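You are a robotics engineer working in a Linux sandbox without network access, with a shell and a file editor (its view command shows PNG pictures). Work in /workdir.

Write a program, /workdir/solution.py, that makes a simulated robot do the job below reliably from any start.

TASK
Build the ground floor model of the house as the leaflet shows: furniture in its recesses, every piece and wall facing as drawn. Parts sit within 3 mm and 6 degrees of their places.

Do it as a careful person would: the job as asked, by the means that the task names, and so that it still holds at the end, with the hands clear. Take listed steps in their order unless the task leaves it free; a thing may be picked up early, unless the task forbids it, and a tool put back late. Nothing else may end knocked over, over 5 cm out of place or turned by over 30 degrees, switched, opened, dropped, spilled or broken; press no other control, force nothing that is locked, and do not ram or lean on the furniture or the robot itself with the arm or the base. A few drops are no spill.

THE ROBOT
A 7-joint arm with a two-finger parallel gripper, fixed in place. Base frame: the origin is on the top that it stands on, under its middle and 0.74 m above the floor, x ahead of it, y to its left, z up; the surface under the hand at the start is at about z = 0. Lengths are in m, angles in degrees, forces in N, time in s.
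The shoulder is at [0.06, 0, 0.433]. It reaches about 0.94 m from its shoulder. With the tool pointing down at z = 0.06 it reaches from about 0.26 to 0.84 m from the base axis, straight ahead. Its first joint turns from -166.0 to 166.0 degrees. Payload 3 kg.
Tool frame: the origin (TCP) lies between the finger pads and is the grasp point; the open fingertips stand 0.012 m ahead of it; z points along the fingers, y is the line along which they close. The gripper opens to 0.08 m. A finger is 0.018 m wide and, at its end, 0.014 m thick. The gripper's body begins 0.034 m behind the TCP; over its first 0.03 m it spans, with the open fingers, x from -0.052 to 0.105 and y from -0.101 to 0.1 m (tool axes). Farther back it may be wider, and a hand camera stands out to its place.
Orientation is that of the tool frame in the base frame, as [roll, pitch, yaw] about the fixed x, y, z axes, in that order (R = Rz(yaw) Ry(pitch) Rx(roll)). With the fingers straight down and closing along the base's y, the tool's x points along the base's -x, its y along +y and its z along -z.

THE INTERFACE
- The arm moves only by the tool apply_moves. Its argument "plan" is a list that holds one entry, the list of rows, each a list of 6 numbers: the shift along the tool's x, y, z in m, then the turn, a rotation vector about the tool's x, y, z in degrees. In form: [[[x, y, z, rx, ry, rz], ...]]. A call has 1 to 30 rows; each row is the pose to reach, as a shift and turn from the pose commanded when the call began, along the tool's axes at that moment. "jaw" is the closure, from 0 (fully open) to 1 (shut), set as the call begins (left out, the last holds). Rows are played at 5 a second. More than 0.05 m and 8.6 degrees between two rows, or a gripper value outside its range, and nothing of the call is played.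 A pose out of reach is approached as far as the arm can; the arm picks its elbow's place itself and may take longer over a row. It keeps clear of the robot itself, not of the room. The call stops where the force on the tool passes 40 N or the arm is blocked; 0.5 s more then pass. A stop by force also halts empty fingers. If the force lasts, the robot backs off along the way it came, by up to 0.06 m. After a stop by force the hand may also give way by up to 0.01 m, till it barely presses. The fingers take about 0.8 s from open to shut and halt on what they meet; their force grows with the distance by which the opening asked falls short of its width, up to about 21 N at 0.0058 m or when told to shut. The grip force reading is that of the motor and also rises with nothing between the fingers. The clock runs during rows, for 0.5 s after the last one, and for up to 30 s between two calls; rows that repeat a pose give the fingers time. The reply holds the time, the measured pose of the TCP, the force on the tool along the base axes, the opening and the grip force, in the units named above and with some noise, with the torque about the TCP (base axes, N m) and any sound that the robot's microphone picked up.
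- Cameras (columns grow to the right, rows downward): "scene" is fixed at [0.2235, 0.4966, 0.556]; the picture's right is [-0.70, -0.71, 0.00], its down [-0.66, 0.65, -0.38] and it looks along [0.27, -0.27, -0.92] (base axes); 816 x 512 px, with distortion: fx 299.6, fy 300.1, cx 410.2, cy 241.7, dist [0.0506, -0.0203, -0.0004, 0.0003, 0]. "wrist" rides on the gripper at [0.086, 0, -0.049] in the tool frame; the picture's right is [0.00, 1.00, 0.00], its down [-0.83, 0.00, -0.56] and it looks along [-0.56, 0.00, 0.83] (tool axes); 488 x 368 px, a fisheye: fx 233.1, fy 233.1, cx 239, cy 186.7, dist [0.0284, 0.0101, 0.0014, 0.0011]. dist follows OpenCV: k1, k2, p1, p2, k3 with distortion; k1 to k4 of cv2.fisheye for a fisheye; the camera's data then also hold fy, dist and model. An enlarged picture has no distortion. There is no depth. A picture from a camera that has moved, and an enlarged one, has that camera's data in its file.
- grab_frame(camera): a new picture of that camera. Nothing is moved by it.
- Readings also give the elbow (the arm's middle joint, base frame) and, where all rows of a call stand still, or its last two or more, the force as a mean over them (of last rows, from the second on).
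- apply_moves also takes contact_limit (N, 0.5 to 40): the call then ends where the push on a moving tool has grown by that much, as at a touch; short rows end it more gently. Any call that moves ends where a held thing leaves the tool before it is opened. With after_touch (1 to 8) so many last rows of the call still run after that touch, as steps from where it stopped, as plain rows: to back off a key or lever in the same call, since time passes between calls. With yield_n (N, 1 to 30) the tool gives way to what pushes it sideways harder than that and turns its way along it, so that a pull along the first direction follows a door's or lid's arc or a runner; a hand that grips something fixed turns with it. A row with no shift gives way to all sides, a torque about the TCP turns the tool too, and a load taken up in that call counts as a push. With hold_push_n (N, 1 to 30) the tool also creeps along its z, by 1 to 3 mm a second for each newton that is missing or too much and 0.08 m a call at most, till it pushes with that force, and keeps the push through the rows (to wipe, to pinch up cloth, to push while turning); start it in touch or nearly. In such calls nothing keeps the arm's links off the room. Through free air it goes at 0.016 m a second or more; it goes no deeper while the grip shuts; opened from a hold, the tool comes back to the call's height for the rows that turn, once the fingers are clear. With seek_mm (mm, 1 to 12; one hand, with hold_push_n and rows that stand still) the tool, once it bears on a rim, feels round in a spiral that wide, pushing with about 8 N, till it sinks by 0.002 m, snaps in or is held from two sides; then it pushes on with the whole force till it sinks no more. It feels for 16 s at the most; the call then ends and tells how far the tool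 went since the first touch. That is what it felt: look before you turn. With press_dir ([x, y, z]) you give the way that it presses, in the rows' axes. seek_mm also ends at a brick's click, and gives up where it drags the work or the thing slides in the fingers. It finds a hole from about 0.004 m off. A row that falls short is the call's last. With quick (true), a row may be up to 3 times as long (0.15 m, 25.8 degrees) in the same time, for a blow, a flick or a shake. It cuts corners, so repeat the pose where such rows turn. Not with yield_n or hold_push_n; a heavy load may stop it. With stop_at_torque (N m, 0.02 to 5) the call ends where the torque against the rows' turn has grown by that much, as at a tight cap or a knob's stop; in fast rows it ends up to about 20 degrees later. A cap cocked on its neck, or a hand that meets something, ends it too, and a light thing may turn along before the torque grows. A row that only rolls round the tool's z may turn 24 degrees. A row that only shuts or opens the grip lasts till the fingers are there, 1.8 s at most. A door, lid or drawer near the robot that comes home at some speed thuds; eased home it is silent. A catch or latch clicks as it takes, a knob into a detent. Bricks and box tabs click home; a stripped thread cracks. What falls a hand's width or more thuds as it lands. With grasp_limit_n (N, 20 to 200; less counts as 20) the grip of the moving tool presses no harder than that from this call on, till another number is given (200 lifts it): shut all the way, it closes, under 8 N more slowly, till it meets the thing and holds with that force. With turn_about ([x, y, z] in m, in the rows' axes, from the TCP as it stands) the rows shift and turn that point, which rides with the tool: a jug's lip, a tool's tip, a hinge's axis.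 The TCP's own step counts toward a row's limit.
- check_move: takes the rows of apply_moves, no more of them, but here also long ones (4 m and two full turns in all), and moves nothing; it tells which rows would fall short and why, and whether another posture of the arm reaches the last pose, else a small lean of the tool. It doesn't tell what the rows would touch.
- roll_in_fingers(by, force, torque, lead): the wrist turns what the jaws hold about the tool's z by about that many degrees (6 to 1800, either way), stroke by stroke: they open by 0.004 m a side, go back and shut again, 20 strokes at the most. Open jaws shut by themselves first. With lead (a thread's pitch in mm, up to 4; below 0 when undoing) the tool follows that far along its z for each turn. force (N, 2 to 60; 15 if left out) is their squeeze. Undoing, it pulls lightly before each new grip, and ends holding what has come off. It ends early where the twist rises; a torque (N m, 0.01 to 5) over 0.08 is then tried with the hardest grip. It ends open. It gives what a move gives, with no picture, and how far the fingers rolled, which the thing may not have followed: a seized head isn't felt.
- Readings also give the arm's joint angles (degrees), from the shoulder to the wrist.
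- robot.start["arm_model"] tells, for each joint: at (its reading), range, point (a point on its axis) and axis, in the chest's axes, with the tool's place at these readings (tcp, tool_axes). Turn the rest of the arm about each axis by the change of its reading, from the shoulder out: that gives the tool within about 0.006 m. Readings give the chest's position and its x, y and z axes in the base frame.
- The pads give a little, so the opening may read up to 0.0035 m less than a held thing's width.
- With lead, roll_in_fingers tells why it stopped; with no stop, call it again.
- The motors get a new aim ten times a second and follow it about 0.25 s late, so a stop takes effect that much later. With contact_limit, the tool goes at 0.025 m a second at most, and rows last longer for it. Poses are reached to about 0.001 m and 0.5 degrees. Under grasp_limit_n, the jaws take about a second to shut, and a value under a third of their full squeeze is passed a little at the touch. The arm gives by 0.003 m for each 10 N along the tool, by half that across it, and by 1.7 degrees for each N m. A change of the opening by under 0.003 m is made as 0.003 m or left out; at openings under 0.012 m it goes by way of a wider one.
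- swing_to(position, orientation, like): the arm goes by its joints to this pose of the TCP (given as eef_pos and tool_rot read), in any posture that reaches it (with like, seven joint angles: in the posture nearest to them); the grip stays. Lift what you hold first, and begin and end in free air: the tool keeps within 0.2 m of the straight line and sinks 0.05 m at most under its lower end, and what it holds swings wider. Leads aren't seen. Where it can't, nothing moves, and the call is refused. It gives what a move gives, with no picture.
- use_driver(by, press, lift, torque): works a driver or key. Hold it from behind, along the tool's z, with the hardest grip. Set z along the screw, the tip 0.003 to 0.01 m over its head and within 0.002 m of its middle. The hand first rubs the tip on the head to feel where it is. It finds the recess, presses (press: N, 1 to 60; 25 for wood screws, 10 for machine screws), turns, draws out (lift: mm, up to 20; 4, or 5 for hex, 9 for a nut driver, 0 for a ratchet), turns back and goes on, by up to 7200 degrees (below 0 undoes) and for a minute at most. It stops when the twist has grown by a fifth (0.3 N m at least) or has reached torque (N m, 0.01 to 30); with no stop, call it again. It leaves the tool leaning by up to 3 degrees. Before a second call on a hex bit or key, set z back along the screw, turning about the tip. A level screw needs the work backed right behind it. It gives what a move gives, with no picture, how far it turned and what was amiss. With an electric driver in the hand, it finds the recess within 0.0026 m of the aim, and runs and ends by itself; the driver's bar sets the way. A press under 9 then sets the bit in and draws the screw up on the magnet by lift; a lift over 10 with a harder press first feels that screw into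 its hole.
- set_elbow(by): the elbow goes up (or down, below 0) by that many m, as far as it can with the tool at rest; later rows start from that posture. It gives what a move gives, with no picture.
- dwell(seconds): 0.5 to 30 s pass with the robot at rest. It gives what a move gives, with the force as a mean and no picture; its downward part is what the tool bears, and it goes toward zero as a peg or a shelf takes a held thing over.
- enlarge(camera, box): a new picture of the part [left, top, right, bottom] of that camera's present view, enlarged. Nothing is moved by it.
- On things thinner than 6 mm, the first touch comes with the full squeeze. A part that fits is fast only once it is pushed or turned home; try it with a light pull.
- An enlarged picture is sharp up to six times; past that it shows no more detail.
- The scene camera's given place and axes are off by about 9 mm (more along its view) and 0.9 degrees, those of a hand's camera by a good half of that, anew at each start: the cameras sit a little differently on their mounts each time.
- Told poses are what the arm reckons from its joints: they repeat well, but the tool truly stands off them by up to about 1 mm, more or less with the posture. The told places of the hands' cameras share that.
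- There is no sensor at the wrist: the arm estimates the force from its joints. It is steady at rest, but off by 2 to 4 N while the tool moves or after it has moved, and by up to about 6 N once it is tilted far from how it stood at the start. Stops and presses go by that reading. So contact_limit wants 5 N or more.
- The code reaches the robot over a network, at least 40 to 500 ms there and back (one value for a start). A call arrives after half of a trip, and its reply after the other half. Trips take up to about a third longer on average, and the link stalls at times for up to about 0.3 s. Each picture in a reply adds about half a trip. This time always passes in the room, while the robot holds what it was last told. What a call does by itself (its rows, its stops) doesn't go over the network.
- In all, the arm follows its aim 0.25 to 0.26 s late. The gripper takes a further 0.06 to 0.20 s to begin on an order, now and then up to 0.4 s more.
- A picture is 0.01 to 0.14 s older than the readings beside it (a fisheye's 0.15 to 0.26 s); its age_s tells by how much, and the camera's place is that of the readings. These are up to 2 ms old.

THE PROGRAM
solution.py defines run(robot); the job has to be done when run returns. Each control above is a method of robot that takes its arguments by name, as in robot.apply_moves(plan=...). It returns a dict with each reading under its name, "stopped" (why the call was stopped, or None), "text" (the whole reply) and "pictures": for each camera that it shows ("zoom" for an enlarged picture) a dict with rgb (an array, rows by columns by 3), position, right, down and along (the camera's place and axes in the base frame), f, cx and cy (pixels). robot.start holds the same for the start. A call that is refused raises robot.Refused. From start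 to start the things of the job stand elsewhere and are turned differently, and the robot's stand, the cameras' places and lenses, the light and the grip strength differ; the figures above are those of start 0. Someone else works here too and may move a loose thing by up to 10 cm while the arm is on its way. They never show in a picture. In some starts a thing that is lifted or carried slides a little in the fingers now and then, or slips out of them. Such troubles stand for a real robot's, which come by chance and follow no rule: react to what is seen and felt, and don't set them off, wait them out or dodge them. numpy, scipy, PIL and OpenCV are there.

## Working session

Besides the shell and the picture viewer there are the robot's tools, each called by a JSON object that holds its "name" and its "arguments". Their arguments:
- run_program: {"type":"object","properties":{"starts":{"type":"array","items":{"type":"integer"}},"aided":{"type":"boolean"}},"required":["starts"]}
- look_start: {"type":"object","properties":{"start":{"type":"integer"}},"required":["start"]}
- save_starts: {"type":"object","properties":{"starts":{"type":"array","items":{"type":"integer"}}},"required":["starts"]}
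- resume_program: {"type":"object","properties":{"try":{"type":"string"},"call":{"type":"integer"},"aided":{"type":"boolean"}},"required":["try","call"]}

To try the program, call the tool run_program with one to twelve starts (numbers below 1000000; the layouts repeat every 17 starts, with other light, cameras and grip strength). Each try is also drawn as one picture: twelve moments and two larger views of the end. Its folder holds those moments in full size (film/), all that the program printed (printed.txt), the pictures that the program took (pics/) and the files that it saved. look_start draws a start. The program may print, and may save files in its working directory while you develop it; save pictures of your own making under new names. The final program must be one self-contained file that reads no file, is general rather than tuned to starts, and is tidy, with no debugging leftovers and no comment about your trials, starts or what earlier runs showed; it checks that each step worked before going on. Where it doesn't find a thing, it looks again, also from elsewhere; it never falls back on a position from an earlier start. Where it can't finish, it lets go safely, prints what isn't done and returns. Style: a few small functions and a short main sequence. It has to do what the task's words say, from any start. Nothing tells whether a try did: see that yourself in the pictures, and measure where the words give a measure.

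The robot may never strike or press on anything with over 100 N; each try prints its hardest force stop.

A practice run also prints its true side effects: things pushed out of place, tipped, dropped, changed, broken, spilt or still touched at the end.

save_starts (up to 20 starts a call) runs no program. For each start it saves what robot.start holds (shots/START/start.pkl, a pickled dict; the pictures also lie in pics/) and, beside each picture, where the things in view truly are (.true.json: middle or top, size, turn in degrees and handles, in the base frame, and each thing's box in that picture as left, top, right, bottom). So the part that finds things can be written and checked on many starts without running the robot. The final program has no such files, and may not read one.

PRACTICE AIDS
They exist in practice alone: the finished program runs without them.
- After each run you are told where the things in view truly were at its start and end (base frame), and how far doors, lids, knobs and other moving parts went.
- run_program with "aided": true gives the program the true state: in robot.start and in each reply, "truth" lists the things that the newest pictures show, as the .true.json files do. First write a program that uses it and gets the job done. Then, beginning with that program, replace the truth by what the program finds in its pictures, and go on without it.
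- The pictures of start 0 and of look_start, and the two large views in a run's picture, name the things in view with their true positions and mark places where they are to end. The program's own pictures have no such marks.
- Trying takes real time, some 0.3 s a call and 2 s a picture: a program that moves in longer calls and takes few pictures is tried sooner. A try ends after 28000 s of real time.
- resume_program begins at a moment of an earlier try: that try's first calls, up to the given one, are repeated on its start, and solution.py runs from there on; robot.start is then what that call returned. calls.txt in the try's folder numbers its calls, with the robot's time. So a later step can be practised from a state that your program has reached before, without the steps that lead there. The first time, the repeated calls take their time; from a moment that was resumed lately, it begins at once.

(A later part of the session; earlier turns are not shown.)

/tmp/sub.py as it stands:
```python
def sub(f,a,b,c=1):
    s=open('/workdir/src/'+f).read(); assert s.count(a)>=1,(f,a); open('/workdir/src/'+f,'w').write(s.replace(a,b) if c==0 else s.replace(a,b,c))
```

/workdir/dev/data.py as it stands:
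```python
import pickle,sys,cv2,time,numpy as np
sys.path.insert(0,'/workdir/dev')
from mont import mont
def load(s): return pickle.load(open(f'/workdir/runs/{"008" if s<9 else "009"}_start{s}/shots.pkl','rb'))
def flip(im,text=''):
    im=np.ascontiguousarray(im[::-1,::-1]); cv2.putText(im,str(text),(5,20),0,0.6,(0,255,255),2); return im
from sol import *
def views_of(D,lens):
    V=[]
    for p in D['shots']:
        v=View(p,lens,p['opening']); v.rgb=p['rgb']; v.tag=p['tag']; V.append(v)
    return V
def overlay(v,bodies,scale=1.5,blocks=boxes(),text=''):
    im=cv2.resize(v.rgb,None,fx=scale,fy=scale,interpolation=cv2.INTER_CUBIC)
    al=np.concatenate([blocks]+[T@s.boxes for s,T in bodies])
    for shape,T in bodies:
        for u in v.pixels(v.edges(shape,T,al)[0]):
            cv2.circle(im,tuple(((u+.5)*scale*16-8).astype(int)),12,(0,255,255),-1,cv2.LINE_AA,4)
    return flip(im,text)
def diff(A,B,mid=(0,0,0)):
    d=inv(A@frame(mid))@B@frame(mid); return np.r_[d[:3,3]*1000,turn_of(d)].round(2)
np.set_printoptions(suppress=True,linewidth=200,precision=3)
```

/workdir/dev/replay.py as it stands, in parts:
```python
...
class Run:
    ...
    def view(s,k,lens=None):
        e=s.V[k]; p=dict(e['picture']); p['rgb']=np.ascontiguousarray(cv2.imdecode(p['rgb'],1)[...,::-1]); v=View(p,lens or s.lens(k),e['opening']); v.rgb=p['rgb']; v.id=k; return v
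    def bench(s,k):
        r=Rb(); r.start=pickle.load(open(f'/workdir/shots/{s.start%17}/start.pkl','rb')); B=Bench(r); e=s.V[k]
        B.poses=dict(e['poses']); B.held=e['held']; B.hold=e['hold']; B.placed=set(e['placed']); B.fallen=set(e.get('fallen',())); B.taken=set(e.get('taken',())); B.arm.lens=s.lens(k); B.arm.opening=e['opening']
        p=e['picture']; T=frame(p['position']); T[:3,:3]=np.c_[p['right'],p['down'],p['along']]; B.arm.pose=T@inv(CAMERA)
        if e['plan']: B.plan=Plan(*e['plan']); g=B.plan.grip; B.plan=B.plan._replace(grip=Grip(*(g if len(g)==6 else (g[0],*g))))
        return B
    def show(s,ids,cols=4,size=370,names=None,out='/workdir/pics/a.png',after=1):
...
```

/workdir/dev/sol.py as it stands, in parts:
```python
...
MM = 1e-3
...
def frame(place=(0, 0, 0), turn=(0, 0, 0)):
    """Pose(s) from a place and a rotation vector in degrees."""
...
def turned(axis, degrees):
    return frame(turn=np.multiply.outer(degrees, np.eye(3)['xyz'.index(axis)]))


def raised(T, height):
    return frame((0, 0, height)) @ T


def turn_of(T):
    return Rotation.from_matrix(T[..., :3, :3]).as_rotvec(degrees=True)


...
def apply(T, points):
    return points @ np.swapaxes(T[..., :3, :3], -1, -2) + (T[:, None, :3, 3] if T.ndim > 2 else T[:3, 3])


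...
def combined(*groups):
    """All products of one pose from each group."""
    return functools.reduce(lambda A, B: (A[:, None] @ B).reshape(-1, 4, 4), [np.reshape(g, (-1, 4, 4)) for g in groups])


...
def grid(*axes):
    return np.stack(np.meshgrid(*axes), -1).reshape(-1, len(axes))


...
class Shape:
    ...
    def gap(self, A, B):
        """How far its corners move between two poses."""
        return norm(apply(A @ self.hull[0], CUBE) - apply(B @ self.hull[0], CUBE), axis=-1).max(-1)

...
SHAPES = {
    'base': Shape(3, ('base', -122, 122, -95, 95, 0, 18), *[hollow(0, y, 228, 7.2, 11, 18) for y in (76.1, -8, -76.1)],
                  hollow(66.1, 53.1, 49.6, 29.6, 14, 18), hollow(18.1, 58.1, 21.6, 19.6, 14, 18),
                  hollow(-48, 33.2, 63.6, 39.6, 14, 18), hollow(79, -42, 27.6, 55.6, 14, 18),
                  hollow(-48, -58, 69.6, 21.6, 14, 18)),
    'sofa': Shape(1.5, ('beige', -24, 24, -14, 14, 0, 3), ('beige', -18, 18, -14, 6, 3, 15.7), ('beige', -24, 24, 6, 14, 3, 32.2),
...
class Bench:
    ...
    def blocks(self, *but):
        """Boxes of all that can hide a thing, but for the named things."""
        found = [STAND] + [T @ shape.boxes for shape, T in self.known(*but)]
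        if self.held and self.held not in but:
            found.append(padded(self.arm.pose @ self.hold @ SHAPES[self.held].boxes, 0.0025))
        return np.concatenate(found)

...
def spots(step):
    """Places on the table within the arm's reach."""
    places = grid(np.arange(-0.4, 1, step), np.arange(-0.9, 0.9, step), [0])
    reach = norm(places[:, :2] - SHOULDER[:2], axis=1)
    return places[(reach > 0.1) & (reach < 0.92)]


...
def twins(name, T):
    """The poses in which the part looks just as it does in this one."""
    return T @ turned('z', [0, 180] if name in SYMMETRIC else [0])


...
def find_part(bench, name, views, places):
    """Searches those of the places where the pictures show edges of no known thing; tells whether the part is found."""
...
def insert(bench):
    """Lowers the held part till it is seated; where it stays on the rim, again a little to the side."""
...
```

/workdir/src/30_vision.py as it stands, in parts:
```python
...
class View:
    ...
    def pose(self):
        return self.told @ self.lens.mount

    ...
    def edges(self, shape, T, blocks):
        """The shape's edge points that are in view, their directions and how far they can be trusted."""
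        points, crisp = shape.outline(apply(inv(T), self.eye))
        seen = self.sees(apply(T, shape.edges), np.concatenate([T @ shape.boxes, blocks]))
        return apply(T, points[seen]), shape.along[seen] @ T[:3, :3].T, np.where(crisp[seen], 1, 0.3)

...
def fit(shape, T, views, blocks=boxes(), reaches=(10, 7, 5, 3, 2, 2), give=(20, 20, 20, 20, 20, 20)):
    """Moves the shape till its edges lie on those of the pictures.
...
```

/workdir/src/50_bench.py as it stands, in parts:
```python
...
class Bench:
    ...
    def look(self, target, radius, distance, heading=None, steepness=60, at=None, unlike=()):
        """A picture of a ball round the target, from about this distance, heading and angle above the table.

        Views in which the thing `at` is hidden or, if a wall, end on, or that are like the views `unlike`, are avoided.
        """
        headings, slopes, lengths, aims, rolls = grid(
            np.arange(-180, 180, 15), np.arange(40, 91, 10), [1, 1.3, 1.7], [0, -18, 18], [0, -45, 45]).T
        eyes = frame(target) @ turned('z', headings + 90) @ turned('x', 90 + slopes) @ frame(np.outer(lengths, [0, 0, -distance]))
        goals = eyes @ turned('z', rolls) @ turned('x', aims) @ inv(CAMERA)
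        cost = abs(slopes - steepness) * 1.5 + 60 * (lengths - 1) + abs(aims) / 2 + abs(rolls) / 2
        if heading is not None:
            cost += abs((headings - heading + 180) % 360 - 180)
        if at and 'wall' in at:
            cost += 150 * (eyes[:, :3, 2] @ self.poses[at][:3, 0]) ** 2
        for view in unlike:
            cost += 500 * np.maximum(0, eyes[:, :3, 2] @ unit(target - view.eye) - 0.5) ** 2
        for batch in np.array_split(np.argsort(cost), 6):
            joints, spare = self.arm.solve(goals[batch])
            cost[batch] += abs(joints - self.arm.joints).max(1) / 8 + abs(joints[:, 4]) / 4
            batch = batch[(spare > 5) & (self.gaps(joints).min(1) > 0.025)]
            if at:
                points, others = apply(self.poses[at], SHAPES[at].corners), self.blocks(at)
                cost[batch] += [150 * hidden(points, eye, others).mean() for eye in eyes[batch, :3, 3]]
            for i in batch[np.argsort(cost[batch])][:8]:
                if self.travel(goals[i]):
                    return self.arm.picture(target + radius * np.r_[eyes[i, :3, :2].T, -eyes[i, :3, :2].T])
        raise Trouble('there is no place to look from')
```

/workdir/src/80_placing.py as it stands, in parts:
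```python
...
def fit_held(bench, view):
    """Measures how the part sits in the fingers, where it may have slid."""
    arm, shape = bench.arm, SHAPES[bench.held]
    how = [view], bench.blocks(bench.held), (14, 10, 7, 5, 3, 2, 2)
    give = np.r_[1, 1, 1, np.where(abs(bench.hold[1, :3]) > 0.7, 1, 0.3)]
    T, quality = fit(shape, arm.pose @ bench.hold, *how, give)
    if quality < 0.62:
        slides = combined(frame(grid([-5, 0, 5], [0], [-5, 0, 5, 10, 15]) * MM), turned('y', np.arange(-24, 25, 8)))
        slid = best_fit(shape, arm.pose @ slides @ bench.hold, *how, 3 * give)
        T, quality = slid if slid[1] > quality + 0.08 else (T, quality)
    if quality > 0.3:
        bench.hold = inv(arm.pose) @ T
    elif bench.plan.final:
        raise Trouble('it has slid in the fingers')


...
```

```bash
cd /workdir && grep -v '^  large' runs/025_start16/log.txt | cut -c1-190 | grep -B14 -A12 'put it met something' | head -60; echo ......; grep -v '^  large' runs/025_start16/log.txt | cut -c1-190 | awk '/INJECT gable/{f=1} f' | grep -v 'is_seated base\|seated True' | head -70
```

```text
  plan spine wall final c4.9 tilt 0 0 w6.0 o13.0 a359 [-30.   0.  56.] in [ 0. -0. 50.] up [ 0.  0. 50.] 13s
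    #272 apply_moves {'jaw': 0.7125} F [0.1, -0.8, -0.4] w22.6   
    fit approach spine wall v [61] q 0.75 [-0.5 -0.2  1.2 -0.6 -0.3 -0.3]
    fit approach spine wall v [61, 59, 60] q 0.79 [ 0.  -0.1 -0.  -0.2 -0.   0. ]
    #278 apply_moves {'contact_limit': 8} F [-0.6, -1.4, -0.5] w22.6   
    #279 apply_moves {'jaw': 1.0} F [-3.7, 0.1, 0.8] w5.7   
    fit sight spine wall v [62] q 0.62 [-1.   0.7  0.7  0.4  0.3 -0.1]
    fit best fit_held spine wall v [62] q 0.74 [-0.3  0.2 14.8 -1.1 -1.8 -0. ]
    fit sight base v [62] q 0.78 [ 0.1  0.3  0.   0.  -0.   0. ]
    #284 apply_moves {'contact_limit': 7} F [-1.2, 0.0, -0.8] w5.7 [ 0.4 -0.2 15.1 -0.4 -1.4  0.2]  
    fit sight spine wall v [63] q 0.79 [-0.1 -0.1 -0.   0.   0.1 -0.1]
    fit sight base v [63] q 0.79 [-0.1  0.1  0.   0.  -0.   0. ]
    #286 apply_moves {'contact_limit': 7} F [-0.3, -1.0, -0.7] w5.7 [ 0.7 -0.4 14.5  0.3 -1.4  0.1] stopped in row 2: touch 
  !! steer it met something on the way down
  !! put it met something on the way down
  !! install it met something on the way down
    fit sight spine wall v [64] q 0.75 [-0.1 -0.1 -0.1  0.   0.4 -0.1]
    #293 apply_moves {'contact_limit': 7} F [-0.6, 0.6, -0.8] w5.7 [-0.6 -0.5 15.2 -0.   0.2 -0.3]  
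    fit sight spine wall v [65] q 0.78 [-0.2  0.1 -0.1  0.1  0.1 -0. ]
    #295 apply_moves {'contact_limit': 6} F [0.3, -2.1, 0.5] w5.7 [-0.1 -0.3  9.1 -0.2 -0.3  0.2] stopped in row 8: touch 
    #296 apply_moves {'jaw': 0.8375} F [0.0, -1.8, -0.4] w12.7   
    fit best review rack v [66, 67] q 0.76 [ 0.7 -0.5  0.1  0.1  0.1 -0. ]
    fit is_seated base v [66, 67] q 0.77 [0.1 0.1 0.  0.  0.  0. ]
    fit best is_seated cabinet v [66, 67] q 0.71 [-0.5 -0.2  1.1 -0.5  0.6 -0.1]
  seated True
    fit is_seated base v [66, 67] q 0.77 [0.1 0.1 0.  0.  0.  0. ]
    fit best is_seated kitchen v [66, 67] q 0.79 [ 0.6 -0.3  1.  -0.5 -0.3 -0.1]
......
  INJECT gable wall 15 69 [747. 338. 245.]
    #559 apply_moves {'jaw': 0.685} F [-1.0, 0.6, 1.5] w25.2 [-301.8   30.8  164.5    2.9    2.7 -151.1] heard: thud 
    #560 apply_moves {'jaw': 1.0} F [-0.9, 0.6, 1.5] w0.0 [-301.8   30.7  164.5    2.9    2.7 -151.1]  
  !! put the arm was stopped on its way
  !! install the arm was stopped on its way
  recognise gable wall [120, 121] 0.58 0.44 [762.7 383.3  19.7] yaw 35.0 tilt 90.1
  find_again gable wall True [747. 338. 245.] cpu 4
>> gable wall call 576 real 1605
  seated False
  plan gable wall PARK c25.8 tilt 0 0 w56.0 o63.0 a72 [-42. -12.  28.] in [-0.  0. 50.] up [ 0.  0. 50.] 9s
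    #577 apply_moves {'jaw': 0.21250000000000002} F [-0.6, 0.8, 0.2] w63.2   
    fit approach gable wall v [122] q 0.78 [ 0.7 -0.3 -0.6  0.3 -0.   0.2]
    fit approach gable wall v [122, 120, 121] q 0.72 [ 0.1 -0.  -0.2 -0.2  0.   0.1]
    #584 apply_moves {'contact_limit': 8} F [-1.5, 0.8, -1.3] w63.2   
    #585 apply_moves {'jaw': 1.0} F [-0.9, 0.2, -0.4] w55.1   
    fit sight gable wall v [123] q 0.73 [ 0.7 -1.  -0.   0.  -0.   0.1]
    #592 apply_moves {'contact_limit': 7} F [-1.7, 0.1, -0.9] w55.1 [ -0.4 -15.2   0.7   0.1  -0.    0.3]  
    fit sight gable wall v [124] q 0.72 [ 0.  -0.1  0.   0.  -0.  -0.1]
    #594 apply_moves {'contact_limit': 6} F [-1.0, -0.1, 1.2] w55.1 [-0.3 -0.4 -0.2 -0.1 -0.  -0.1] stopped in row 13: touch 
    #595 apply_moves {'jaw': 0.21250000000000002} F [0.5, 0.3, 0.3] w62.9   
== gable wall None cpu 9
    fit best review rack v [125, 126] q 0.75 [-0.2  0.6 -0.5  0.1  0.   0. ]
    fit best is_seated cabinet v [125, 126] q 0.80 [-0.4  0.1  0.9 -0.4 -0.   1.9]
    fit best is_seated front door wall v [125, 126] q 0.81 [ 0.4  0.2 -0.1  0.2 -0.1  0. ]
    fit best is_seated kitchen v [125, 126] q 0.76 [-0.6 -1.   1.  -2.4  0.7 -0.4]
    fit best is_seated kitchen wall v [125, 126] q 0.80 [ 0.1  0.2 -0.4  0.1 -0.   0.2]
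    fit best is_seated lounge wall v [125, 126] q 0.83 [ 0.1  0.3 -0.   0.1 -0.  -0.1]
    fit best is_seated patio door wall v [125, 126] q 0.82 [-0.1  0.1 -0.6 -0.4 -0.1  0. ]
    fit best is_seated sofa v [125, 126] q 0.74 [0.1 0.8 1.  1.1 0.7 0.2]
    fit best is_seated spine wall v [125, 126] q 0.83 [ 0.4  0.  -0.  -0.1 -0.   0. ]
    fit best is_seated staircase v [125, 126] q 0.78 [ 0.4 -0.5  0.5 -0.5 -0.6 -0.7]
    fit best is_seated table v [125, 126] q 0.83 [-0.5  1.2  0.6  1.2 -0.3  0. ]
  review: missing ['gable wall']
>> gable wall call 605 real 1675
  recognise gable wall [127, 128] 0.57 0.41 [529.9  30.5   2.9] yaw -178.7 tilt 90.2
  seated False
  plan gable wall PARK c47.6 tilt 23 68 w43.0 o50.0 a28 [ 68. -13.  40.] in [  0. -19.  46.] up [ 0.  0. 50.] 4s
    #616 apply_moves {'jaw': 0.25} F [-0.3, 0.8, -1.5] w60.1   
    fit approach gable wall v [129] q 0.83 [ 0.1 -0.2  1.2 -0.  -0.2 -0.2]
    fit approach gable wall v [129, 127, 128] q 0.77 [ 0.   0.1  0.1 -0.1  0.   0. ]
    #623 apply_moves {'contact_limit': 8} F [-0.5, 1.2, 0.6] w60.1   
    #624 apply_moves {'jaw': 1.0} F [-0.5, 1.3, 0.7] w41.9   
    fit sight gable wall v [130] q 0.86 [-0.2 -0.7  0.2  0.4  0.   0. ]
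    #629 apply_moves {'contact_limit': 7} F [1.4, 0.6, 2.2] w41.9 [ 0.4  0.8 14.9  0.1 -0.3 -0.3]  
    fit sight gable wall v [131] q 0.86 [ 0.   0.   0.1  0.1 -0.  -0. ]
    #631 apply_moves {'contact_limit': 6} F [1.4, 1.4, 2.5] w41.9 [-0.6  0.2  0.5  0.1  0.2 -0. ] stopped in row 14: touch 
    #632 apply_moves {'jaw': 0.3750000000000001} F [1.6, 1.6, 1.8] w49.9   
== gable wall None cpu 6
>> gable wall call 633 real 1736
  recognise gable wall [132, 133] 0.60 0.42 [518.6  38.3   2.8] yaw 53.0 tilt 89.8
  seated False
  plan gable wall PARK c17.1 tilt 0 0 w56.0 o63.0 a72 [  6. -12.  28.] in [ 0. -0. 50.] up [ 0.  0. 50.] 8s
    #644 apply_moves {'jaw': 0.08750000000000002} F [0.4, 0.0, 0.2] w72.8   
    fit approach gable wall v [134] q 0.80 [-0.6 -0.3 -0.3 -0.2 -0.  -0.2]
    fit approach gable wall v [134, 132, 133] q 0.79 [-0.2 -0.2 -0.2 -0.3 -0.  -0.1]
    #650 apply_moves {'contact_limit': 8} F [-1.0, -0.6, -0.3] w72.8   
    #651 apply_moves {'jaw': 1.0} F [0.7, 1.0, 0.2] w55.1   
    fit sight gable wall v [135] q 0.78 [-0.5 -0.   0.   0.   0.1 -0.3]
    #657 apply_moves {'contact_limit': 7} F [-0.4, 0.5, -0.6] w55.1 [  0.2 -15.4   0.4   0.2   0.1   0. ]  
    fit sight gable wall v [136] q 0.78 [-0.  -0.1  0.   0.  -0.   0.1]
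    #659 apply_moves {'contact_limit': 6} F [-1.1, 2.1, 1.0] w55.1 [-0.2 -0.3  0.6 -0.3  0.1 -0. ] stopped in row 14: touch 
    #660 apply_moves {'jaw': 0.21250000000000002} F [-0.8, 1.8, 0.6] w62.9   
== gable wall None cpu 10
>> gable wall call 661 real 1789
  recognise gable wall [137, 138] 0.55 0.39 [530.5  30.    2.7] yaw -28.7 tilt 90.0
  seated False
  plan gable wall PARK c47.7 tilt 53 38 w43.0 o50.0 a20 [ 68. -13.  40.] in [19. 35. 30.] up [ 0.  0. 50.] 4s
    #671 apply_moves {'jaw': 0.3125000000000001} F [-0.9, 0.1, -0.1] w55.1   
    fit approach gable wall v [139] q 0.81 [-0.1 -1.  -0.  -0.2 -0.   0.1]
    fit approach gable wall v [139, 137, 138] q 0.74 [-0.  -0.3 -0.1 -0.3 -0.   0.1]
```

```bash
cd /workdir && grep -v '^  large' runs/025_start16/log.txt | cut -c1-190 | awk '/call 661/{f=1} f' | grep -v 'is_seated base\|seated True' | sed -n 7,60p; python3 - <<'E'
import sys; sys.path.insert(0,'/workdir/dev')
from replay import *
R=Run('025_start16'); R.show([62,63,65,129,130,131],cols=3,size=400,names=['spine wall','gable wall','base'])
E
```

```text
    fit approach gable wall v [139, 137, 138] q 0.74 [-0.  -0.3 -0.1 -0.3 -0.   0.1]
    #675 apply_moves {'contact_limit': 8} F [0.5, 0.4, 1.5] w55.1   
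    #676 apply_moves {'jaw': 1.0} F [0.6, 0.4, 1.5] w42.1   
    fit sight gable wall v [140] q 0.82 [-0.3 -0.1  0.   0.2  0.   0.1]
    #683 apply_moves {'contact_limit': 7} F [-0.1, 1.9, 1.0] w42.1 [ 0.4 -0.2 15.1  0.   0.1 -0.1]  
    fit sight gable wall v [141] q 0.77 [-0.1  0.   0.   0.3  0.   0.1]
    #685 apply_moves {'contact_limit': 6} F [0.7, 0.8, 0.1] w42.1 [-0.1 -0.   0.  -0.3 -0.  -0.1] stopped in row 14: touch 
    #686 apply_moves {'jaw': 0.3750000000000001} F [0.7, 1.0, -0.3] w50.2   
== gable wall None cpu 6
>> gable wall call 687 real 1838
  recognise gable wall [142, 143] 0.60 0.44 [529.6  30.4  27.5] yaw 61.1 tilt 0.1
  seated False
  plan gable wall final c5.9 tilt 7 8 w6.0 o13.0 a359 [12.  0. 48.] in [-3. -6. 50.] up [ 0.  0. 50.] 1s
    #695 apply_moves {'jaw': 0.7125} F [0.0, 0.0, -0.6] w23.1   
    fit approach gable wall v [144] q 0.88 [ 0.5  0.1  0.9  0.5  0.1 -0. ]
    fit approach gable wall v [144, 142, 143] q 0.82 [ 0.   0.1  0.   0.3  0.  -0. ]
    #698 apply_moves {'contact_limit': 8} F [-1.1, 1.7, -0.4] w23.1   
    #699 apply_moves {'jaw': 1.0} F [-0.7, 0.8, -0.4] w5.7   
    fit sight gable wall v [145] q 0.72 [ 0.7 -0.1  0.1 -0.2 -0.2 -0.1]
    fit sight rack v [145] q 0.75 [-0.2  0.1  0.1 -0.   0.  -0. ]
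    #703 apply_moves {'contact_limit': 7} F [-1.5, 0.7, -1.2] w5.7 [-0.   0.4 32.6  0.  -0.3 -0.1]  
    fit sight gable wall v [146] q 0.70 [ 0.  -0.   0.  -0.2  0.1 -0. ]
    fit sight rack v [146] q 0.70 [-0.3  0.1  0.1 -0.   0.   0. ]
    #705 apply_moves {'contact_limit': 7} F [-1.6, 0.4, -0.2] w5.7 [ 0.   0.1 32.5 -0.  -0.2  0.3]  
    steer [ 0.1 -0.  -0.1 -0.  -0.2  0.3]
    #707 apply_moves {'contact_limit': 6} F [0.0, 0.8, 2.8] w5.7 [-0.  -0.5 -0.5 -0.  -0.2  0.2]  
    #708 apply_moves {'jaw': 0.8375} F [-1.8, 1.8, -0.6] w12.5   
    fit best is_seated gable wall v [147, 148] q 0.79 [-0.1 -0.9  4.3 -0.1  0.2  0.3]
  seated False
  !! check it is not seated
  !! install it is not seated
>> gable wall call 712 real 1888
  recognise gable wall [149, 150] 0.64 0.63 [481.5 392.8  45.6] yaw -1.0 tilt 0.3
  recognise gable wall [149, 150, 151] 0.43 0.41 [481.6 393.   45.7] yaw 179.0 tilt 0.1
  recognise gable wall [149, 150, 151, 152] 0.41 0.37 [481.8 392.7  45.8] yaw 179.1 tilt 0.3
    fit best is_seated gable wall v [149, 150, 151, 152] q 0.82 [ 0. -0.  0. -0. -0.  0.]
== gable wall None cpu 6
    fit best review rack v [153, 154] q 0.77 [ 0.6 -0.6  0.1  0.2  0.1 -0. ]
    fit best is_seated cabinet v [153, 154] q 0.73 [-0.6  0.3  0.6 -0.6  0.4 -0.6]
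    fit best is_seated front door wall v [153, 154] q 0.79 [ 0.6 -0.2 -0.2  0.1 -0.2 -0.1]
    fit best is_seated gable wall v [153, 154] q 0.85 [-0.3  0.1  0.3  0.3  0.   0.4]
    fit best is_seated kitchen v [153, 154] q 0.78 [ 0.2 -1.1  0.8 -2.7 -0.3 -0.1]
    fit best is_seated kitchen wall v [153, 154] q 0.79 [-0.   0.1  0.1  0.4  0.2  0.2]
    fit best is_seated lounge wall v [153, 154] q 0.87 [-0.8 -0.1 -0.5 -0.5 -0.  -0.1]
    fit best is_seated patio door wall v [153, 154] q 0.85 [-0.1  0.4 -0.2  0.1  0.1  0.2]
    fit best is_seated sofa v [153, 154] q 0.70 [ 0.  -0.   1.  -0.9  0.4  0.2]
    fit best is_seated spine wall v [153, 154] q 0.90 [-0.4  0.3 -0.3  0.  -0.  -0.1]
    fit best is_seated staircase v [153, 154] q 0.69 [-0.  -0.9  0.6 -1.5  0.4  0.3]
    fit best is_seated table v [153, 154] q 0.74 [ 0.5  0.1  1.1 -1.3 -1.4 -0. ]
  review: missing []
real 1933 cpu 355 mem 452
```

View /workdir/pics/a.png

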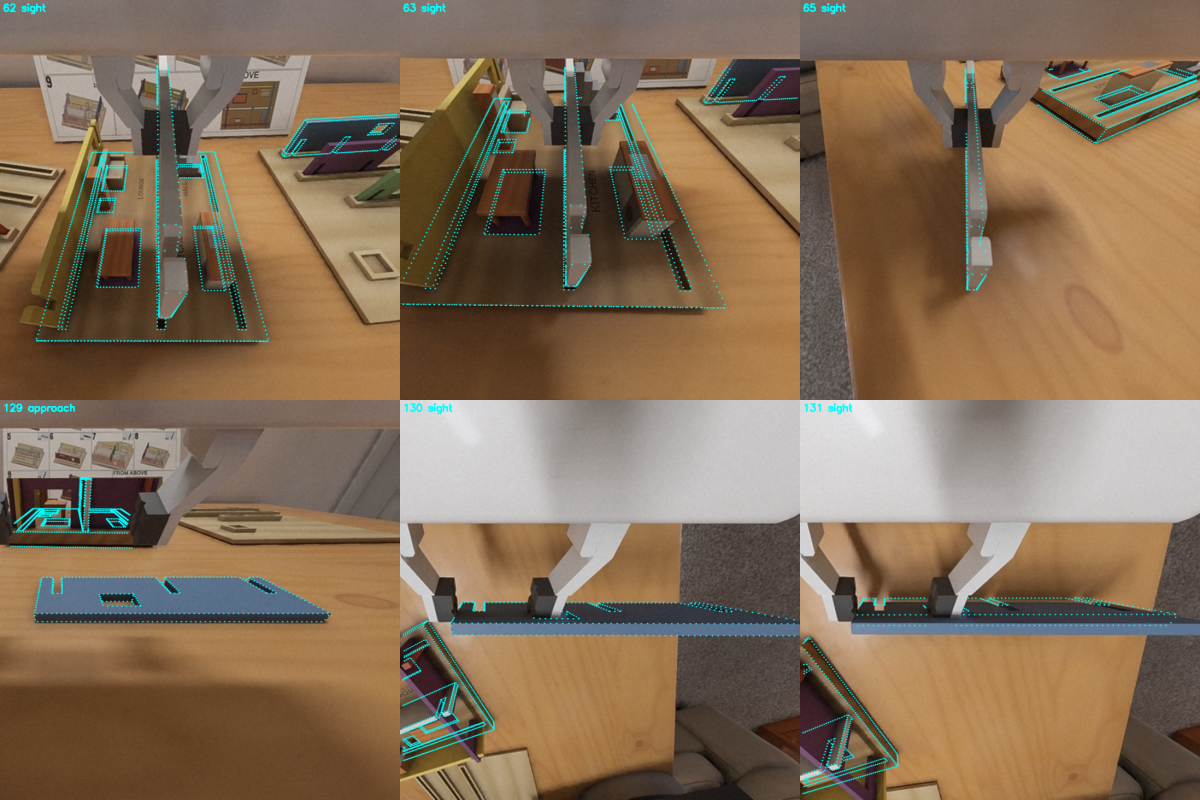

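```bash
cd /workdir && cat > /tmp/h1.py <<'E'
import sys,time; sys.path.insert(0,'/workdir/dev')
from replay import *
R=Run('025_start16'); B=R.bench(62); v=R.view(62); n=B.held; shape=SHAPES[n]; arm=B.arm
how=[v],B.blocks(n),(14,10,7,5,3,2,2); give=np.r_[1,1,1,np.where(abs(B.hold[1,:3])>.7,1,.3)]
T0=arm.pose@B.hold; ends=np.array([[-.113,0,0],[.113,0,0]])
for g in (1,3):
  out=[]; t=time.time()
  for z in (0,5,10):
    for a in range(-12,13,2):
        T,q=fit(shape,arm.pose@frame((0,0,z*MM))@turned('y',a)@B.hold,*how,g*give); out.append((q,z,a,((apply(T,ends)-apply(T0,ends))[:,[0,1,2]]*1e3).round(1).tolist()))
  print(g,time.time()-t)
  for o in sorted(out)[::-1][:7]: print('  %.3f'%o[0],*o[1:])
B=R.bench(148); vs=[R.view(147),R.view(148)]; n='gable wall'; shape=SHAPES[n]; T=B.poses[n]; ims=[]
for G in [T]+[raised(T,.0035)@turned('y',l) for l in (-2,2)]:
    P,q=fit(shape,G,vs,B.blocks(n),(10,7,5,3,2,2),(2,2,2,2,2,2)); d=inv(T)@P; print(q,(d[:3,3]*1e3).round(1),turn_of(d).round(1),[len(v.edges(shape,P,B.blocks(n))[0]) for v in vs])
    ims.append(np.vstack([cv2.resize(overlay(v,[(shape,P)],1.5,text=str(v.id)),(420,420),interpolation=cv2.INTER_AREA) for v in vs]))
cv2.imwrite('pics/a.png',np.hstack(ims)[...,::-1])
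E
python3 /tmp/h1.py
```

```text
1 0.8645217418670654
  0.606 0 6 [[-1.2, -5.1, 8.7], [1.4, -6.4, -13.6]]
  0.599 0 -2 [[-0.0, 0.5, -1.4], [-0.1, 0.5, 3.1]]
  0.583 0 4 [[-1.0, -3.4, 5.6], [0.9, -4.0, -8.4]]
  0.576 0 2 [[-1.1, -2.3, 3.8], [-0.3, -2.4, -4.2]]
  0.564 0 0 [[-0.2, -0.3, -0.6], [0.1, -0.3, 0.9]]
  0.561 0 -4 [[0.2, 3.4, -4.4], [-0.2, 3.0, 9.4]]
  0.556 5 -2 [[0.1, 0.9, -6.0], [0.4, 0.9, -1.3]]
3 0.8242745399475098
  0.693 0 6 [[-0.9, -5.2, 9.8], [2.0, -6.2, -10.5]]
  0.673 5 8 [[-1.1, -7.2, 10.2], [2.6, -9.1, -17.4]]
  0.672 5 2 [[-1.5, -1.9, 2.3], [-1.0, -1.9, -1.9]]
  0.668 0 -8 [[-0.2, -0.0, 1.7], [0.5, -0.1, 9.1]]
  0.665 0 -6 [[-0.2, -0.2, 1.3], [0.5, -0.3, 7.4]]
  0.657 0 -4 [[-0.3, -0.4, 1.0], [0.7, -0.5, 6.2]]
  0.655 0 8 [[-0.9, -5.3, 12.4], [2.1, -7.2, -15.5]]
0.7744169858920887 [ 0.  -1.   1.1] [-0.3 -0.2  0.3] [256, 275]
0.7889419631036926 [ 0.  -0.9  4.3] [-0.1 -0.1  0.3] [259, 277]
0.7889481934831992 [-0.1 -0.9  4.4] [-0.1  0.2  0.3] [259, 277]
```

View /workdir/pics/a.png

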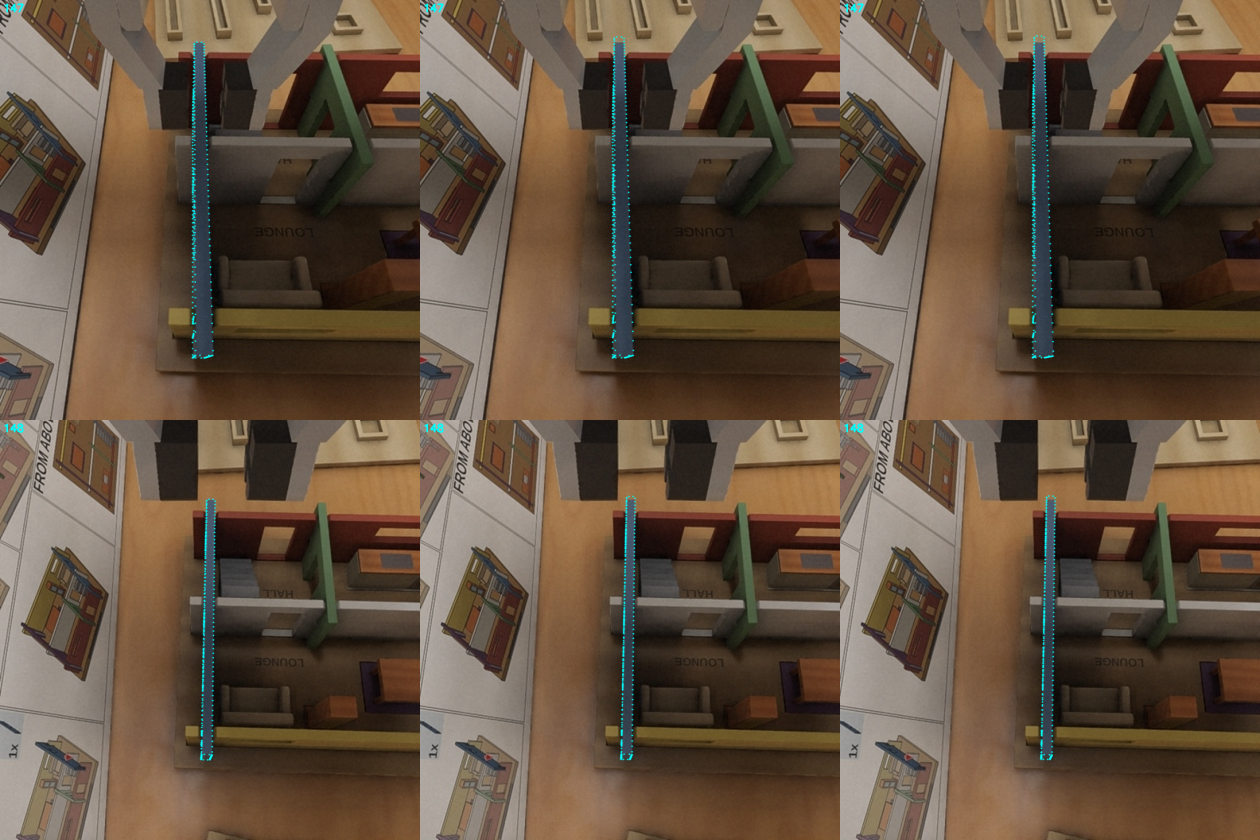

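```bash
cd /workdir && python3 - <<'E'
import sys; sys.path.insert(0,'/tmp')
from sub import sub
sub('50_bench.py',"cost += 150 * (eyes[:, :3, 2] @ self.poses[at][:3, 0]) ** 2","cost += 300 * np.maximum(0, 0.5 - abs(eyes[:, :3, 2] @ self.poses[at][:3, 1]))")
sub('50_bench.py',"if a wall, end on,","if a wall, edge on,")
sub('80_placing.py',"combined(frame(grid([-5, 0, 5], [0], [-5, 0, 5, 10, 15]) * MM), turned('y', np.arange(-24, 25, 8)))","combined(frame(grid([-5, 0, 5], [0], [0, 5, 10, 15]) * MM), turned('y', [-24, -16, -10, -5, 0, 5, 10, 16, 24]))")
sub('80_placing.py',"quality + 0.08","quality + 0.06")
E
./build log drop; dev/lg 025_start9 190 | awk '/INJECT gable/{f=1} f' | head -50; dev/lg 025_start14 190 | grep -B3 -A6 '!! put\|!! take' | head -70
```

```text
  INJECT gable wall 16 82 [704. 395. 170.]
  !! put the arm was stopped on its way
  !! install the arm was stopped on its way
  recognise gable wall [92, 93] 0.60 0.45 [692.9 435.   13.6] yaw -8.6 tilt 104.1
  find_again gable wall True [704. 395. 170.] cpu 4
>> gable wall call 446 real 1427
  seated False
  plan gable wall PARK c46.3 tilt 38 53 w43.0 o50.0 a32 [ 68. -12.  36.] in [ -6. -30.  39.] up [ 0.  0. 50.] 9s
    #450 apply_moves {'contact_limit': 8} F [-3.1, -3.8, -3.0] w55.4   
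    #455 apply_moves {'contact_limit': 7} F [-2.2, -4.2, -4.3] w42.1 [ -0.1 -14.7   0.1   0.3  -0.   -0.2]  
    #457 apply_moves {'contact_limit': 6} F [-2.8, -3.3, -2.0] w42.1 [-0.2 -0.2  0.1 -0.2  0.3  0.3] stopped in row 14: touch 
== gable wall None cpu 10
  seated True
  seated True
  seated True
  seated True
  seated True
  seated True
  seated True
  seated True
  seated True
  seated True
  review: missing ['gable wall']
>> gable wall call 468 real 1491
  recognise gable wall [99, 100] 0.60 0.43 [527.8  22.6   3.5] yaw 2.0 tilt 90.2
  seated False
  plan gable wall PARK c52.5 tilt 53 38 w43.0 o50.0 a20 [ 68. -13.  40.] in [-1. 40. 30.] up [ 0.  0. 50.] 4s
    #482 apply_moves {'contact_limit': 8} F [3.3, 3.6, 1.7] w60.1   
    #486 apply_moves {} F [1.2, -1.1, -3.1] w32.0 [-13.1   4.1  80.8  -1.3   6.8  -1.5] stopped in row 7: the held thing left the tool; the commanded pose is now the measured one 
  !! put the arm was stopped on its way
  !! install the arm was stopped on its way
  recognise gable wall [104, 105] 0.59 0.45 [536.6  32.5   3.6] yaw 66.8 tilt 90.1
  find_again gable wall True [603.  90. 113.] cpu 3
>> gable wall call 503 real 1565
  seated False
  plan gable wall PARK c16.9 tilt 0 0 w56.0 o63.0 a72 [  6. -12.  28.] in [-0.  0. 50.] up [ 0.  0. 50.] 9s
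  !! take it has moved
  !! install it has moved
>> gable wall call 508 real 1583
  recognise gable wall [107, 108] 0.09 0.09 [534.1  29.3  78.9] yaw -65.8 tilt 53.5
  recognise gable wall [111, 112] 0.59 0.45 [483.6  17.2   3.2] yaw 70.7 tilt 90.1
  find_again gable wall True [537.  33.   4.] cpu 4
  seated False
  plan gable wall PARK c19.2 tilt 0 0 w56.0 o63.0 a72 [  6. -12.  28.] in [-0.  0. 50.] up [ 0.  0. 50.] 9s
    #537 apply_moves {'contact_limit': 8} F [1.9, -1.1, -1.8] w72.6   
    #546 apply_moves {'contact_limit': 7} F [1.0, -0.3, -0.3] w54.8 [ -0.1 -14.6   0.4  -0.    0.2   0.5]  
    #548 apply_moves {'contact_limit': 6} F [0.4, 0.0, 0.4] w54.8 [ 0.3 -0.5 -0.2  0.2  0.2 -0.3] stopped in row 13: touch 
== gable wall None cpu 14
  seated True
  seated True
  plan sofa final c3.4 tilt 0 0 w48.0 o55.0 a276 [ 0.  0. 22.] in [ 0.  0. 50.] up [ 0.  0. 50.] 7s
    #100 apply_moves {'contact_limit': 8} F [0.7, 0.8, 3.0] w65.0   
    #104 apply_moves {} F [1.9, 0.4, -1.1] w28.0 [ 37.4  -2.6 134.2   0.3  -0.3 -19.6] heard: thud stopped in row 7: the held thing left the tool; the commanded pose is now the  
  !! put the arm was stopped on its way
  !! install the arm was stopped on its way
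  recognise sofa [27, 28] 0.42 0.28 [608.  308.1  36.5] yaw -23.8 tilt 1.3
  find_again sofa True [598. 309. 171.] cpu 6
>> sofa call 121 real 476
  seated False
  plan sofa final c3.1 tilt 1 0 w48.0 o55.0 a288 [ 0.  2. 22.] in [ 1.  1. 50.] up [ 0.  0. 50.] 1s
--
  plan staircase PARK c14.9 tilt 38 38 w26.0 o33.0 a244 [ 0. 24. 44.] in [-23.  20.  40.] up [ 0.  0. 50.] 14s
    #235 apply_moves {'contact_limit': 8} F [-0.3, 1.0, 3.7] w42.6   
    #237 apply_moves {} F [2.6, -0.2, 3.2] w0.0 [-171.5  368.1   59.6   -0.1    0.4  142.6] stopped in row 10: the held thing left the tool; the commanded pose is now the measured on 
  !! take the hand is empty
  !! install the hand is empty
  recognise staircase [54, 55] 0.49 0.29 [860.7 198.8  35.7] yaw 47.9 tilt 0.4
  find_again staircase True [863. 197. 104.] cpu 3
>> staircase call 250 real 802
  seated False
  plan staircase final c11.8 tilt 22 22 w26.0 o33.0 a236 [ 0. 24. 44.] in [-14.  13.  46.] up [ 0.  0. 50.] 7s
--
  plan lounge wall final c4.7 tilt 0 0 w6.0 o13.0 a359 [-30.   0.  56.] in [-0. -0. 50.] up [ 0.  0. 50.] 13s
    #287 apply_moves {'contact_limit': 8} F [1.3, -0.3, 2.2] w22.7   
    #289 apply_moves {} F [1.1, 0.7, 0.5] w0.0 [-279.6   61.3   42.3    0.5   -0.   -12.5] stopped in row 7: the held thing left the tool; the commanded pose is now the measured one 
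  !! take the hand is empty
  !! install the hand is empty
  recognise lounge wall [67, 68] 0.44 0.37 [209.8 395.9  44.8] yaw -12.4 tilt 2.4
  find_again lounge wall True [185. 401. 110.] cpu 4
>> lounge wall call 302 real 942
  seated False
  plan lounge wall final c4.9 tilt 2 0 w6.0 o13.0 a359 [-30.   0.  56.] in [ 2. -1. 50.] up [ 0.  0. 50.] 1s
--
  plan front door wall final c5.4 tilt 0 0 w6.0 o13.0 a280 [30.  0. 56.] in [ 0. -0. 50.] up [ 0.  0. 50.] 22s
    #385 apply_moves {'contact_limit': 8} F [0.5, 0.0, 1.2] w22.7   
  INJECT front door wall 7 32 [266. 364. 205.]
  !! put the arm was stopped on its way
  !! install the arm was stopped on its way
  recognise front door wall [89, 90] 0.40 0.30 [238.2 372.3  40. ] yaw -11.9 tilt 0.1
  find_again front door wall True [266. 364. 205.] cpu 4
>> front door wall call 400 real 1212
  seated False
  plan front door wall final c5.0 tilt 0 0 w6.0 o13.0 a280 [30.  0. 56.] in [ 0.  0. 50.] up [ 0.  0. 50.] 1s
--
  plan patio door wall final c5.1 tilt 1 0 w6.0 o13.0 a359 [-30.   0.  48.] in [ 0. -0. 50.] up [ 0.  0. 50.] 13s
    #484 apply_moves {'contact_limit': 8} F [1.2, 0.2, 0.4] w22.4   
  INJECT patio door wall 25 31 [444. 254. 170.]
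  !! put the arm was stopped on its way
  !! install the arm was stopped on its way
  recognise patio door wall [111, 112] 0.07 0.06 [410.1 254.6  54.7] yaw -84.5 tilt 173.6
  recognise patio door wall [113, 114] 0.15 0.13 [438.4 335.7  61.6] yaw 76.5 tilt 136.9
  recognise patio door wall [115, 116] 0.09 0.09 [442.4 366.6  47.3] yaw 84.3 tilt 160.4
  find_again patio door wall False [444. 254. 170.] cpu 11
>> patio door wall call 520 real 1517
```

```bash
cd /workdir && dev/lg 025_start14 190 | awk '/INJECT patio/{f=1} f' | grep -v 'seated True' | sed -n 8,50p; python3 - <<'E'
import sys; sys.path.insert(0,'/workdir/dev')
from replay import *
R=Run('025_start14'); R.show([109,110,111,113,115,116],cols=3,size=400,names=['patio door wall'],after=0)
E
```

```text
>> patio door wall call 520 real 1517
  mount [-3.6  0.9  7.9  0.6  0.7 -0.4] cast [4.38 0.18 0.24] base [494.8 257.9   0.   -0.    0.1   0.2]
  recognise patio door wall [129, 130] 0.04 0.04 [496.5 258.3 100.9] yaw -6.5 tilt 30.4
  recognise patio door wall [131, 132] 0.40 0.27 [437.  322.   70.8] yaw 74.6 tilt 43.2
  recognise patio door wall [131, 132, 133] 0.37 0.26 [437.1 321.9  70.7] yaw 74.6 tilt 43.0
  seated False
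  plan patio door wall final c8.9 tilt 43 0 w6.0 o13.0 a359 [-30.   0.  48.] in [-25.  23.  37.] up [ -3. -22.  45.] 1s
    #590 apply_moves {'contact_limit': 8} F [0.1, -0.8, 3.4] w23.0   
    #596 apply_moves {'contact_limit': 7} F [0.8, 1.4, 1.0] w5.6 [ 0.5 -0.2 33.8  0.1 -0.5  0. ]  
    #598 apply_moves {'contact_limit': 7} F [1.1, 0.9, 0.8] w5.6 [-0.1 -0.6 31.6 -0.2  0.3 -0.1]  
    #603 apply_moves {'contact_limit': 6} F [0.8, -2.2, 2.3] w5.6 [ 0.3 -0.5  0.1 -0.3  0.4 -0.1] stopped in row 24: touch 
== patio door wall None cpu 54
  review: missing ['gable wall']
>> gable wall call 615 real 1763
  recognise gable wall [141, 142] 0.42 0.33 [759.1 398.   36.9] yaw -0.5 tilt 0.0
  plan gable wall final c7.7 tilt 15 15 w6.0 o13.0 a320 [12.  0. 50.] in [-13.   0.  48.] up [ 0.  0. 50.] 11s
    #631 apply_moves {'contact_limit': 8} F [1.8, 0.8, 1.8] w22.7   
    #638 apply_moves {'contact_limit': 7} F [2.3, 0.7, 0.1] w5.6 [-0.2 -0.3 32.6 -0.1  0.   0.1]  
    #640 apply_moves {'contact_limit': 7} F [0.4, 0.0, 0.0] w5.6 [-0.1 -0.3 32.  -0.2 -0.  -0.1]  
    #642 apply_moves {'contact_limit': 6} F [-1.0, -0.8, 4.7] w5.6 [ 0.5 -0.2  0.7 -0.2 -0.2  0. ]  
== gable wall None cpu 14
  review: missing []
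real 1877 cpu 364 mem 576
```

View /workdir/pics/a.png

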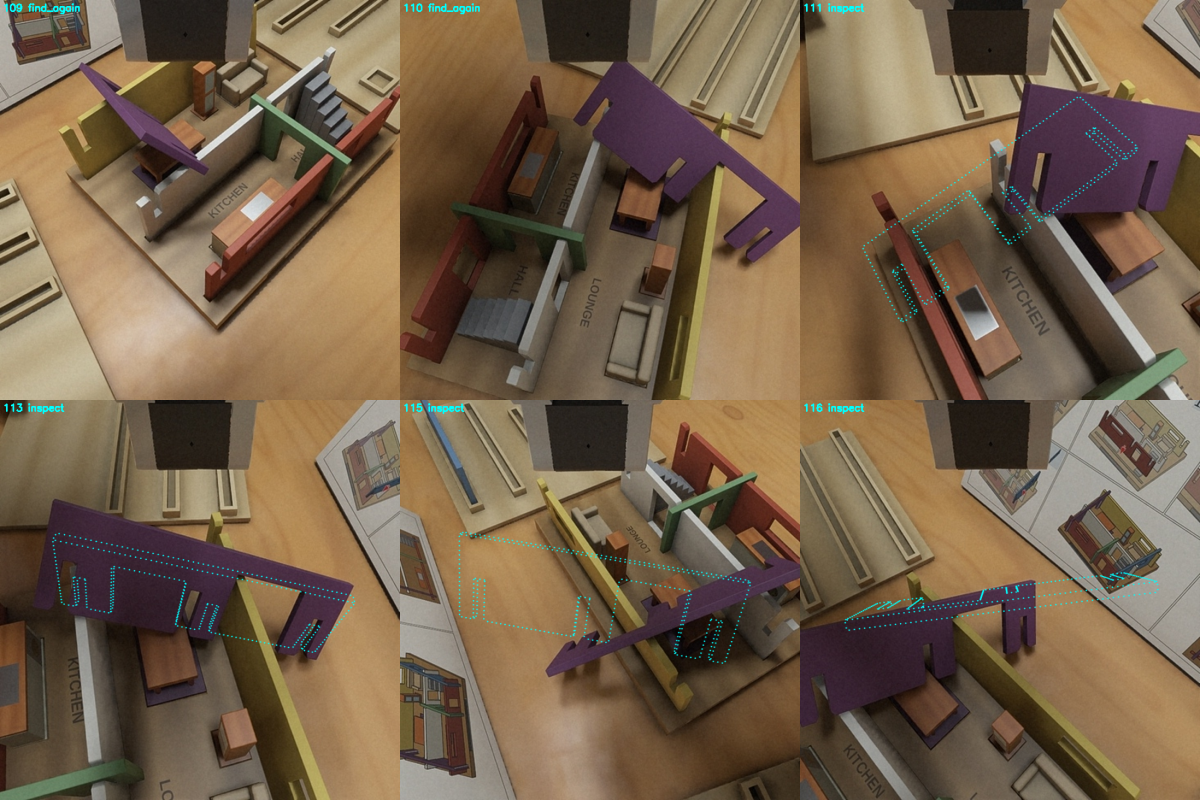

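```bash
cd /workdir && cat > /tmp/f1.py <<'E'
import sys,time; sys.path.insert(0,'/workdir/dev')
from replay import *
cases=[]
for d in sorted(glob.glob('runs/02[0-5]*')):
    try: R=Run(d[5:])
    except Exception: continue
    ids=[i for i,e in enumerate(R.V) if e['why']=='find_again'][::2]
    for k in ids:
        e=R.V[k]; f=[n for n in e.get('fallen',()) if n not in e['poses'] and 'wall' in n]
        if not f: continue
        n=f[0]
        nxt=next((x for x in R.V[k:] if x['why']=='approach' and n in x['poses']),None)
        if nxt is None: continue
        cases.append((d[5:],k,n,nxt['poses'][n]))
pickle.dump(cases,open('/tmp/fcases.pkl','wb'))
for c in cases: print(c[:3],'pitch %.0f roll %.0f'%(np.degrees(np.arcsin(c[3][2,0])),np.degrees(np.arctan2(c[3][2,1],c[3][2,2]))))
E
python3 /tmp/f1.py
```

```text
('020_start21', 59, 'front door wall') pitch 2 roll 9
('020_start28', 119, 'gable wall') pitch 0 roll 0
('024_start1', 53, 'lounge wall') pitch -0 roll -90
('024_start1', 100, 'patio door wall') pitch -33 roll 91
('024_start15', 66, 'lounge wall') pitch 2 roll 5
('024_start15', 101, 'patio door wall') pitch -24 roll -94
('024_start2', 57, 'lounge wall') pitch -2 roll -0
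('024_start2', 109, 'patio door wall') pitch 0 roll -90
('024_start3', 48, 'lounge wall') pitch -0 roll 10
('024_start3', 87, 'patio door wall') pitch 0 roll -110
('024_start5', 66, 'spine wall') pitch 4 roll 13
('024_start8', 66, 'spine wall') pitch 2 roll -104
('025_start12', 62, 'spine wall') pitch 18 roll -2
('025_start12', 95, 'patio door wall') pitch 0 roll 0
('025_start14', 65, 'lounge wall') pitch -2 roll 0
('025_start14', 87, 'front door wall') pitch -0 roll -0
('025_start14', 109, 'patio door wall') pitch -23 roll -37
('025_start16', 79, 'front door wall') pitch -1 roll -97
('025_start16', 118, 'gable wall') pitch 0 roll -90
('025_start3', 50, 'lounge wall') pitch -20 roll 82
('025_start3', 96, 'patio door wall') pitch -0 roll -0
('025_start6', 64, 'front door wall') pitch -0 roll -0
('025_start6', 70, 'front door wall') pitch 0 roll -0
('025_start6', 76, 'front door wall') pitch -0 roll 90
('025_start6', 81, 'front door wall') pitch -0 roll 90
('025_start6', 100, 'kitchen wall') pitch -0 roll 0
('025_start6', 122, 'gable wall') pitch -6 roll -90
('025_start9', 47, 'lounge wall') pitch 0 roll 17
('025_start9', 90, 'gable wall') pitch 2 roll -104
('025_start9', 102, 'gable wall') pitch -0 roll -90
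('025_start9', 109, 'gable wall') pitch -0 roll -90
```

```bash
cd /workdir && cat > /tmp/f2.py <<'E'
import sys,time; sys.path.insert(0,'/workdir/dev')
from replay import *
cases=pickle.load(open('/tmp/fcases.pkl','rb'))
mode=sys.argv[1]
def att(name):
    rolls=turned('x',[0,45,90,-45,-90])
    if mode=='a': return combined(turned('z',np.arange(0,360,10)),rolls)
    return combined(turned('z',np.arange(0,360,10)),turned('y',[0,-22,22]),rolls)
class Stop(Exception): pass
for d,k,n,T in cases:
    if abs(T[2,0])<.09 and (hash(k)%4): continue
    R=Run(d); B=R.bench(k+1); vs=[R.view(k),R.view(k+1)]; res=[]
    sol.attitudes=att
    def insp(b,name): res.append(round(SHAPES[name].gap(twins(name,T),b.poses[name]).min()*1e3)); return res[-1]<15
    sol.inspect=insp
    place=np.array(re.findall(r'find_again %s \w+ \[(.*?)\]'%n,R.text)[0].split(),float)*MM if 0 else apply(T,SHAPES[n].middle)+[.03,-.03,0]
    places=spots(.012); t=time.time()
    sol.find_part(B,n,vs,places[norm((places-place)[:,:2],axis=1)<.15])
    print(mode,d,k,n,'pitch %.0f'%np.degrees(np.arcsin(T[2,0])),res,'%.0fs'%(time.time()-t),flush=True)
E
(OMP_NUM_THREADS=1 timeout 560 python3 /tmp/f2.py a > /tmp/o0 2>&1 &  OMP_NUM_THREADS=1 timeout 560 python3 /tmp/f2.py b > /tmp/o1 2>&1; wait); cat /tmp/o0 /tmp/o1
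```

```text
a 024_start1 100 patio door wall pitch -33 [69, 203, 223] 4s
a 024_start15 101 patio door wall pitch -24 [182, 202, 240] 4s
a 024_start3 48 lounge wall pitch -0 [20, 247, 47] 4s
a 025_start12 62 spine wall pitch 18 [17, 304, 349] 6s
a 025_start14 109 patio door wall pitch -23 [187, 275, 125] 5s
a 025_start3 50 lounge wall pitch -20 [228, 243, 40] 4s
a 025_start3 96 patio door wall pitch -0 [41, 2] 3s
a 025_start6 64 front door wall pitch -0 [4] 2s
a 025_start6 76 front door wall pitch -0 [9] 2s
a 025_start6 100 kitchen wall pitch -0 [10] 2s
a 025_start6 122 gable wall pitch -6 [2] 2s
b 024_start1 100 patio door wall pitch -33 [4] 2s
b 024_start15 101 patio door wall pitch -24 [8] 2s
b 024_start3 48 lounge wall pitch -0 [35, 64, 10] 5s
b 025_start12 62 spine wall pitch 18 [3] 4s
b 025_start14 109 patio door wall pitch -23 [20, 25, 122] 8s
b 025_start3 50 lounge wall pitch -20 [227, 71, 73] 7s
b 025_start3 96 patio door wall pitch -0 [4] 3s
b 025_start6 64 front door wall pitch -0 [2] 3s
b 025_start6 76 front door wall pitch -0 [2] 3s
b 025_start6 100 kitchen wall pitch -0 [3] 3s
b 025_start6 122 gable wall pitch -6 [3] 3s
```

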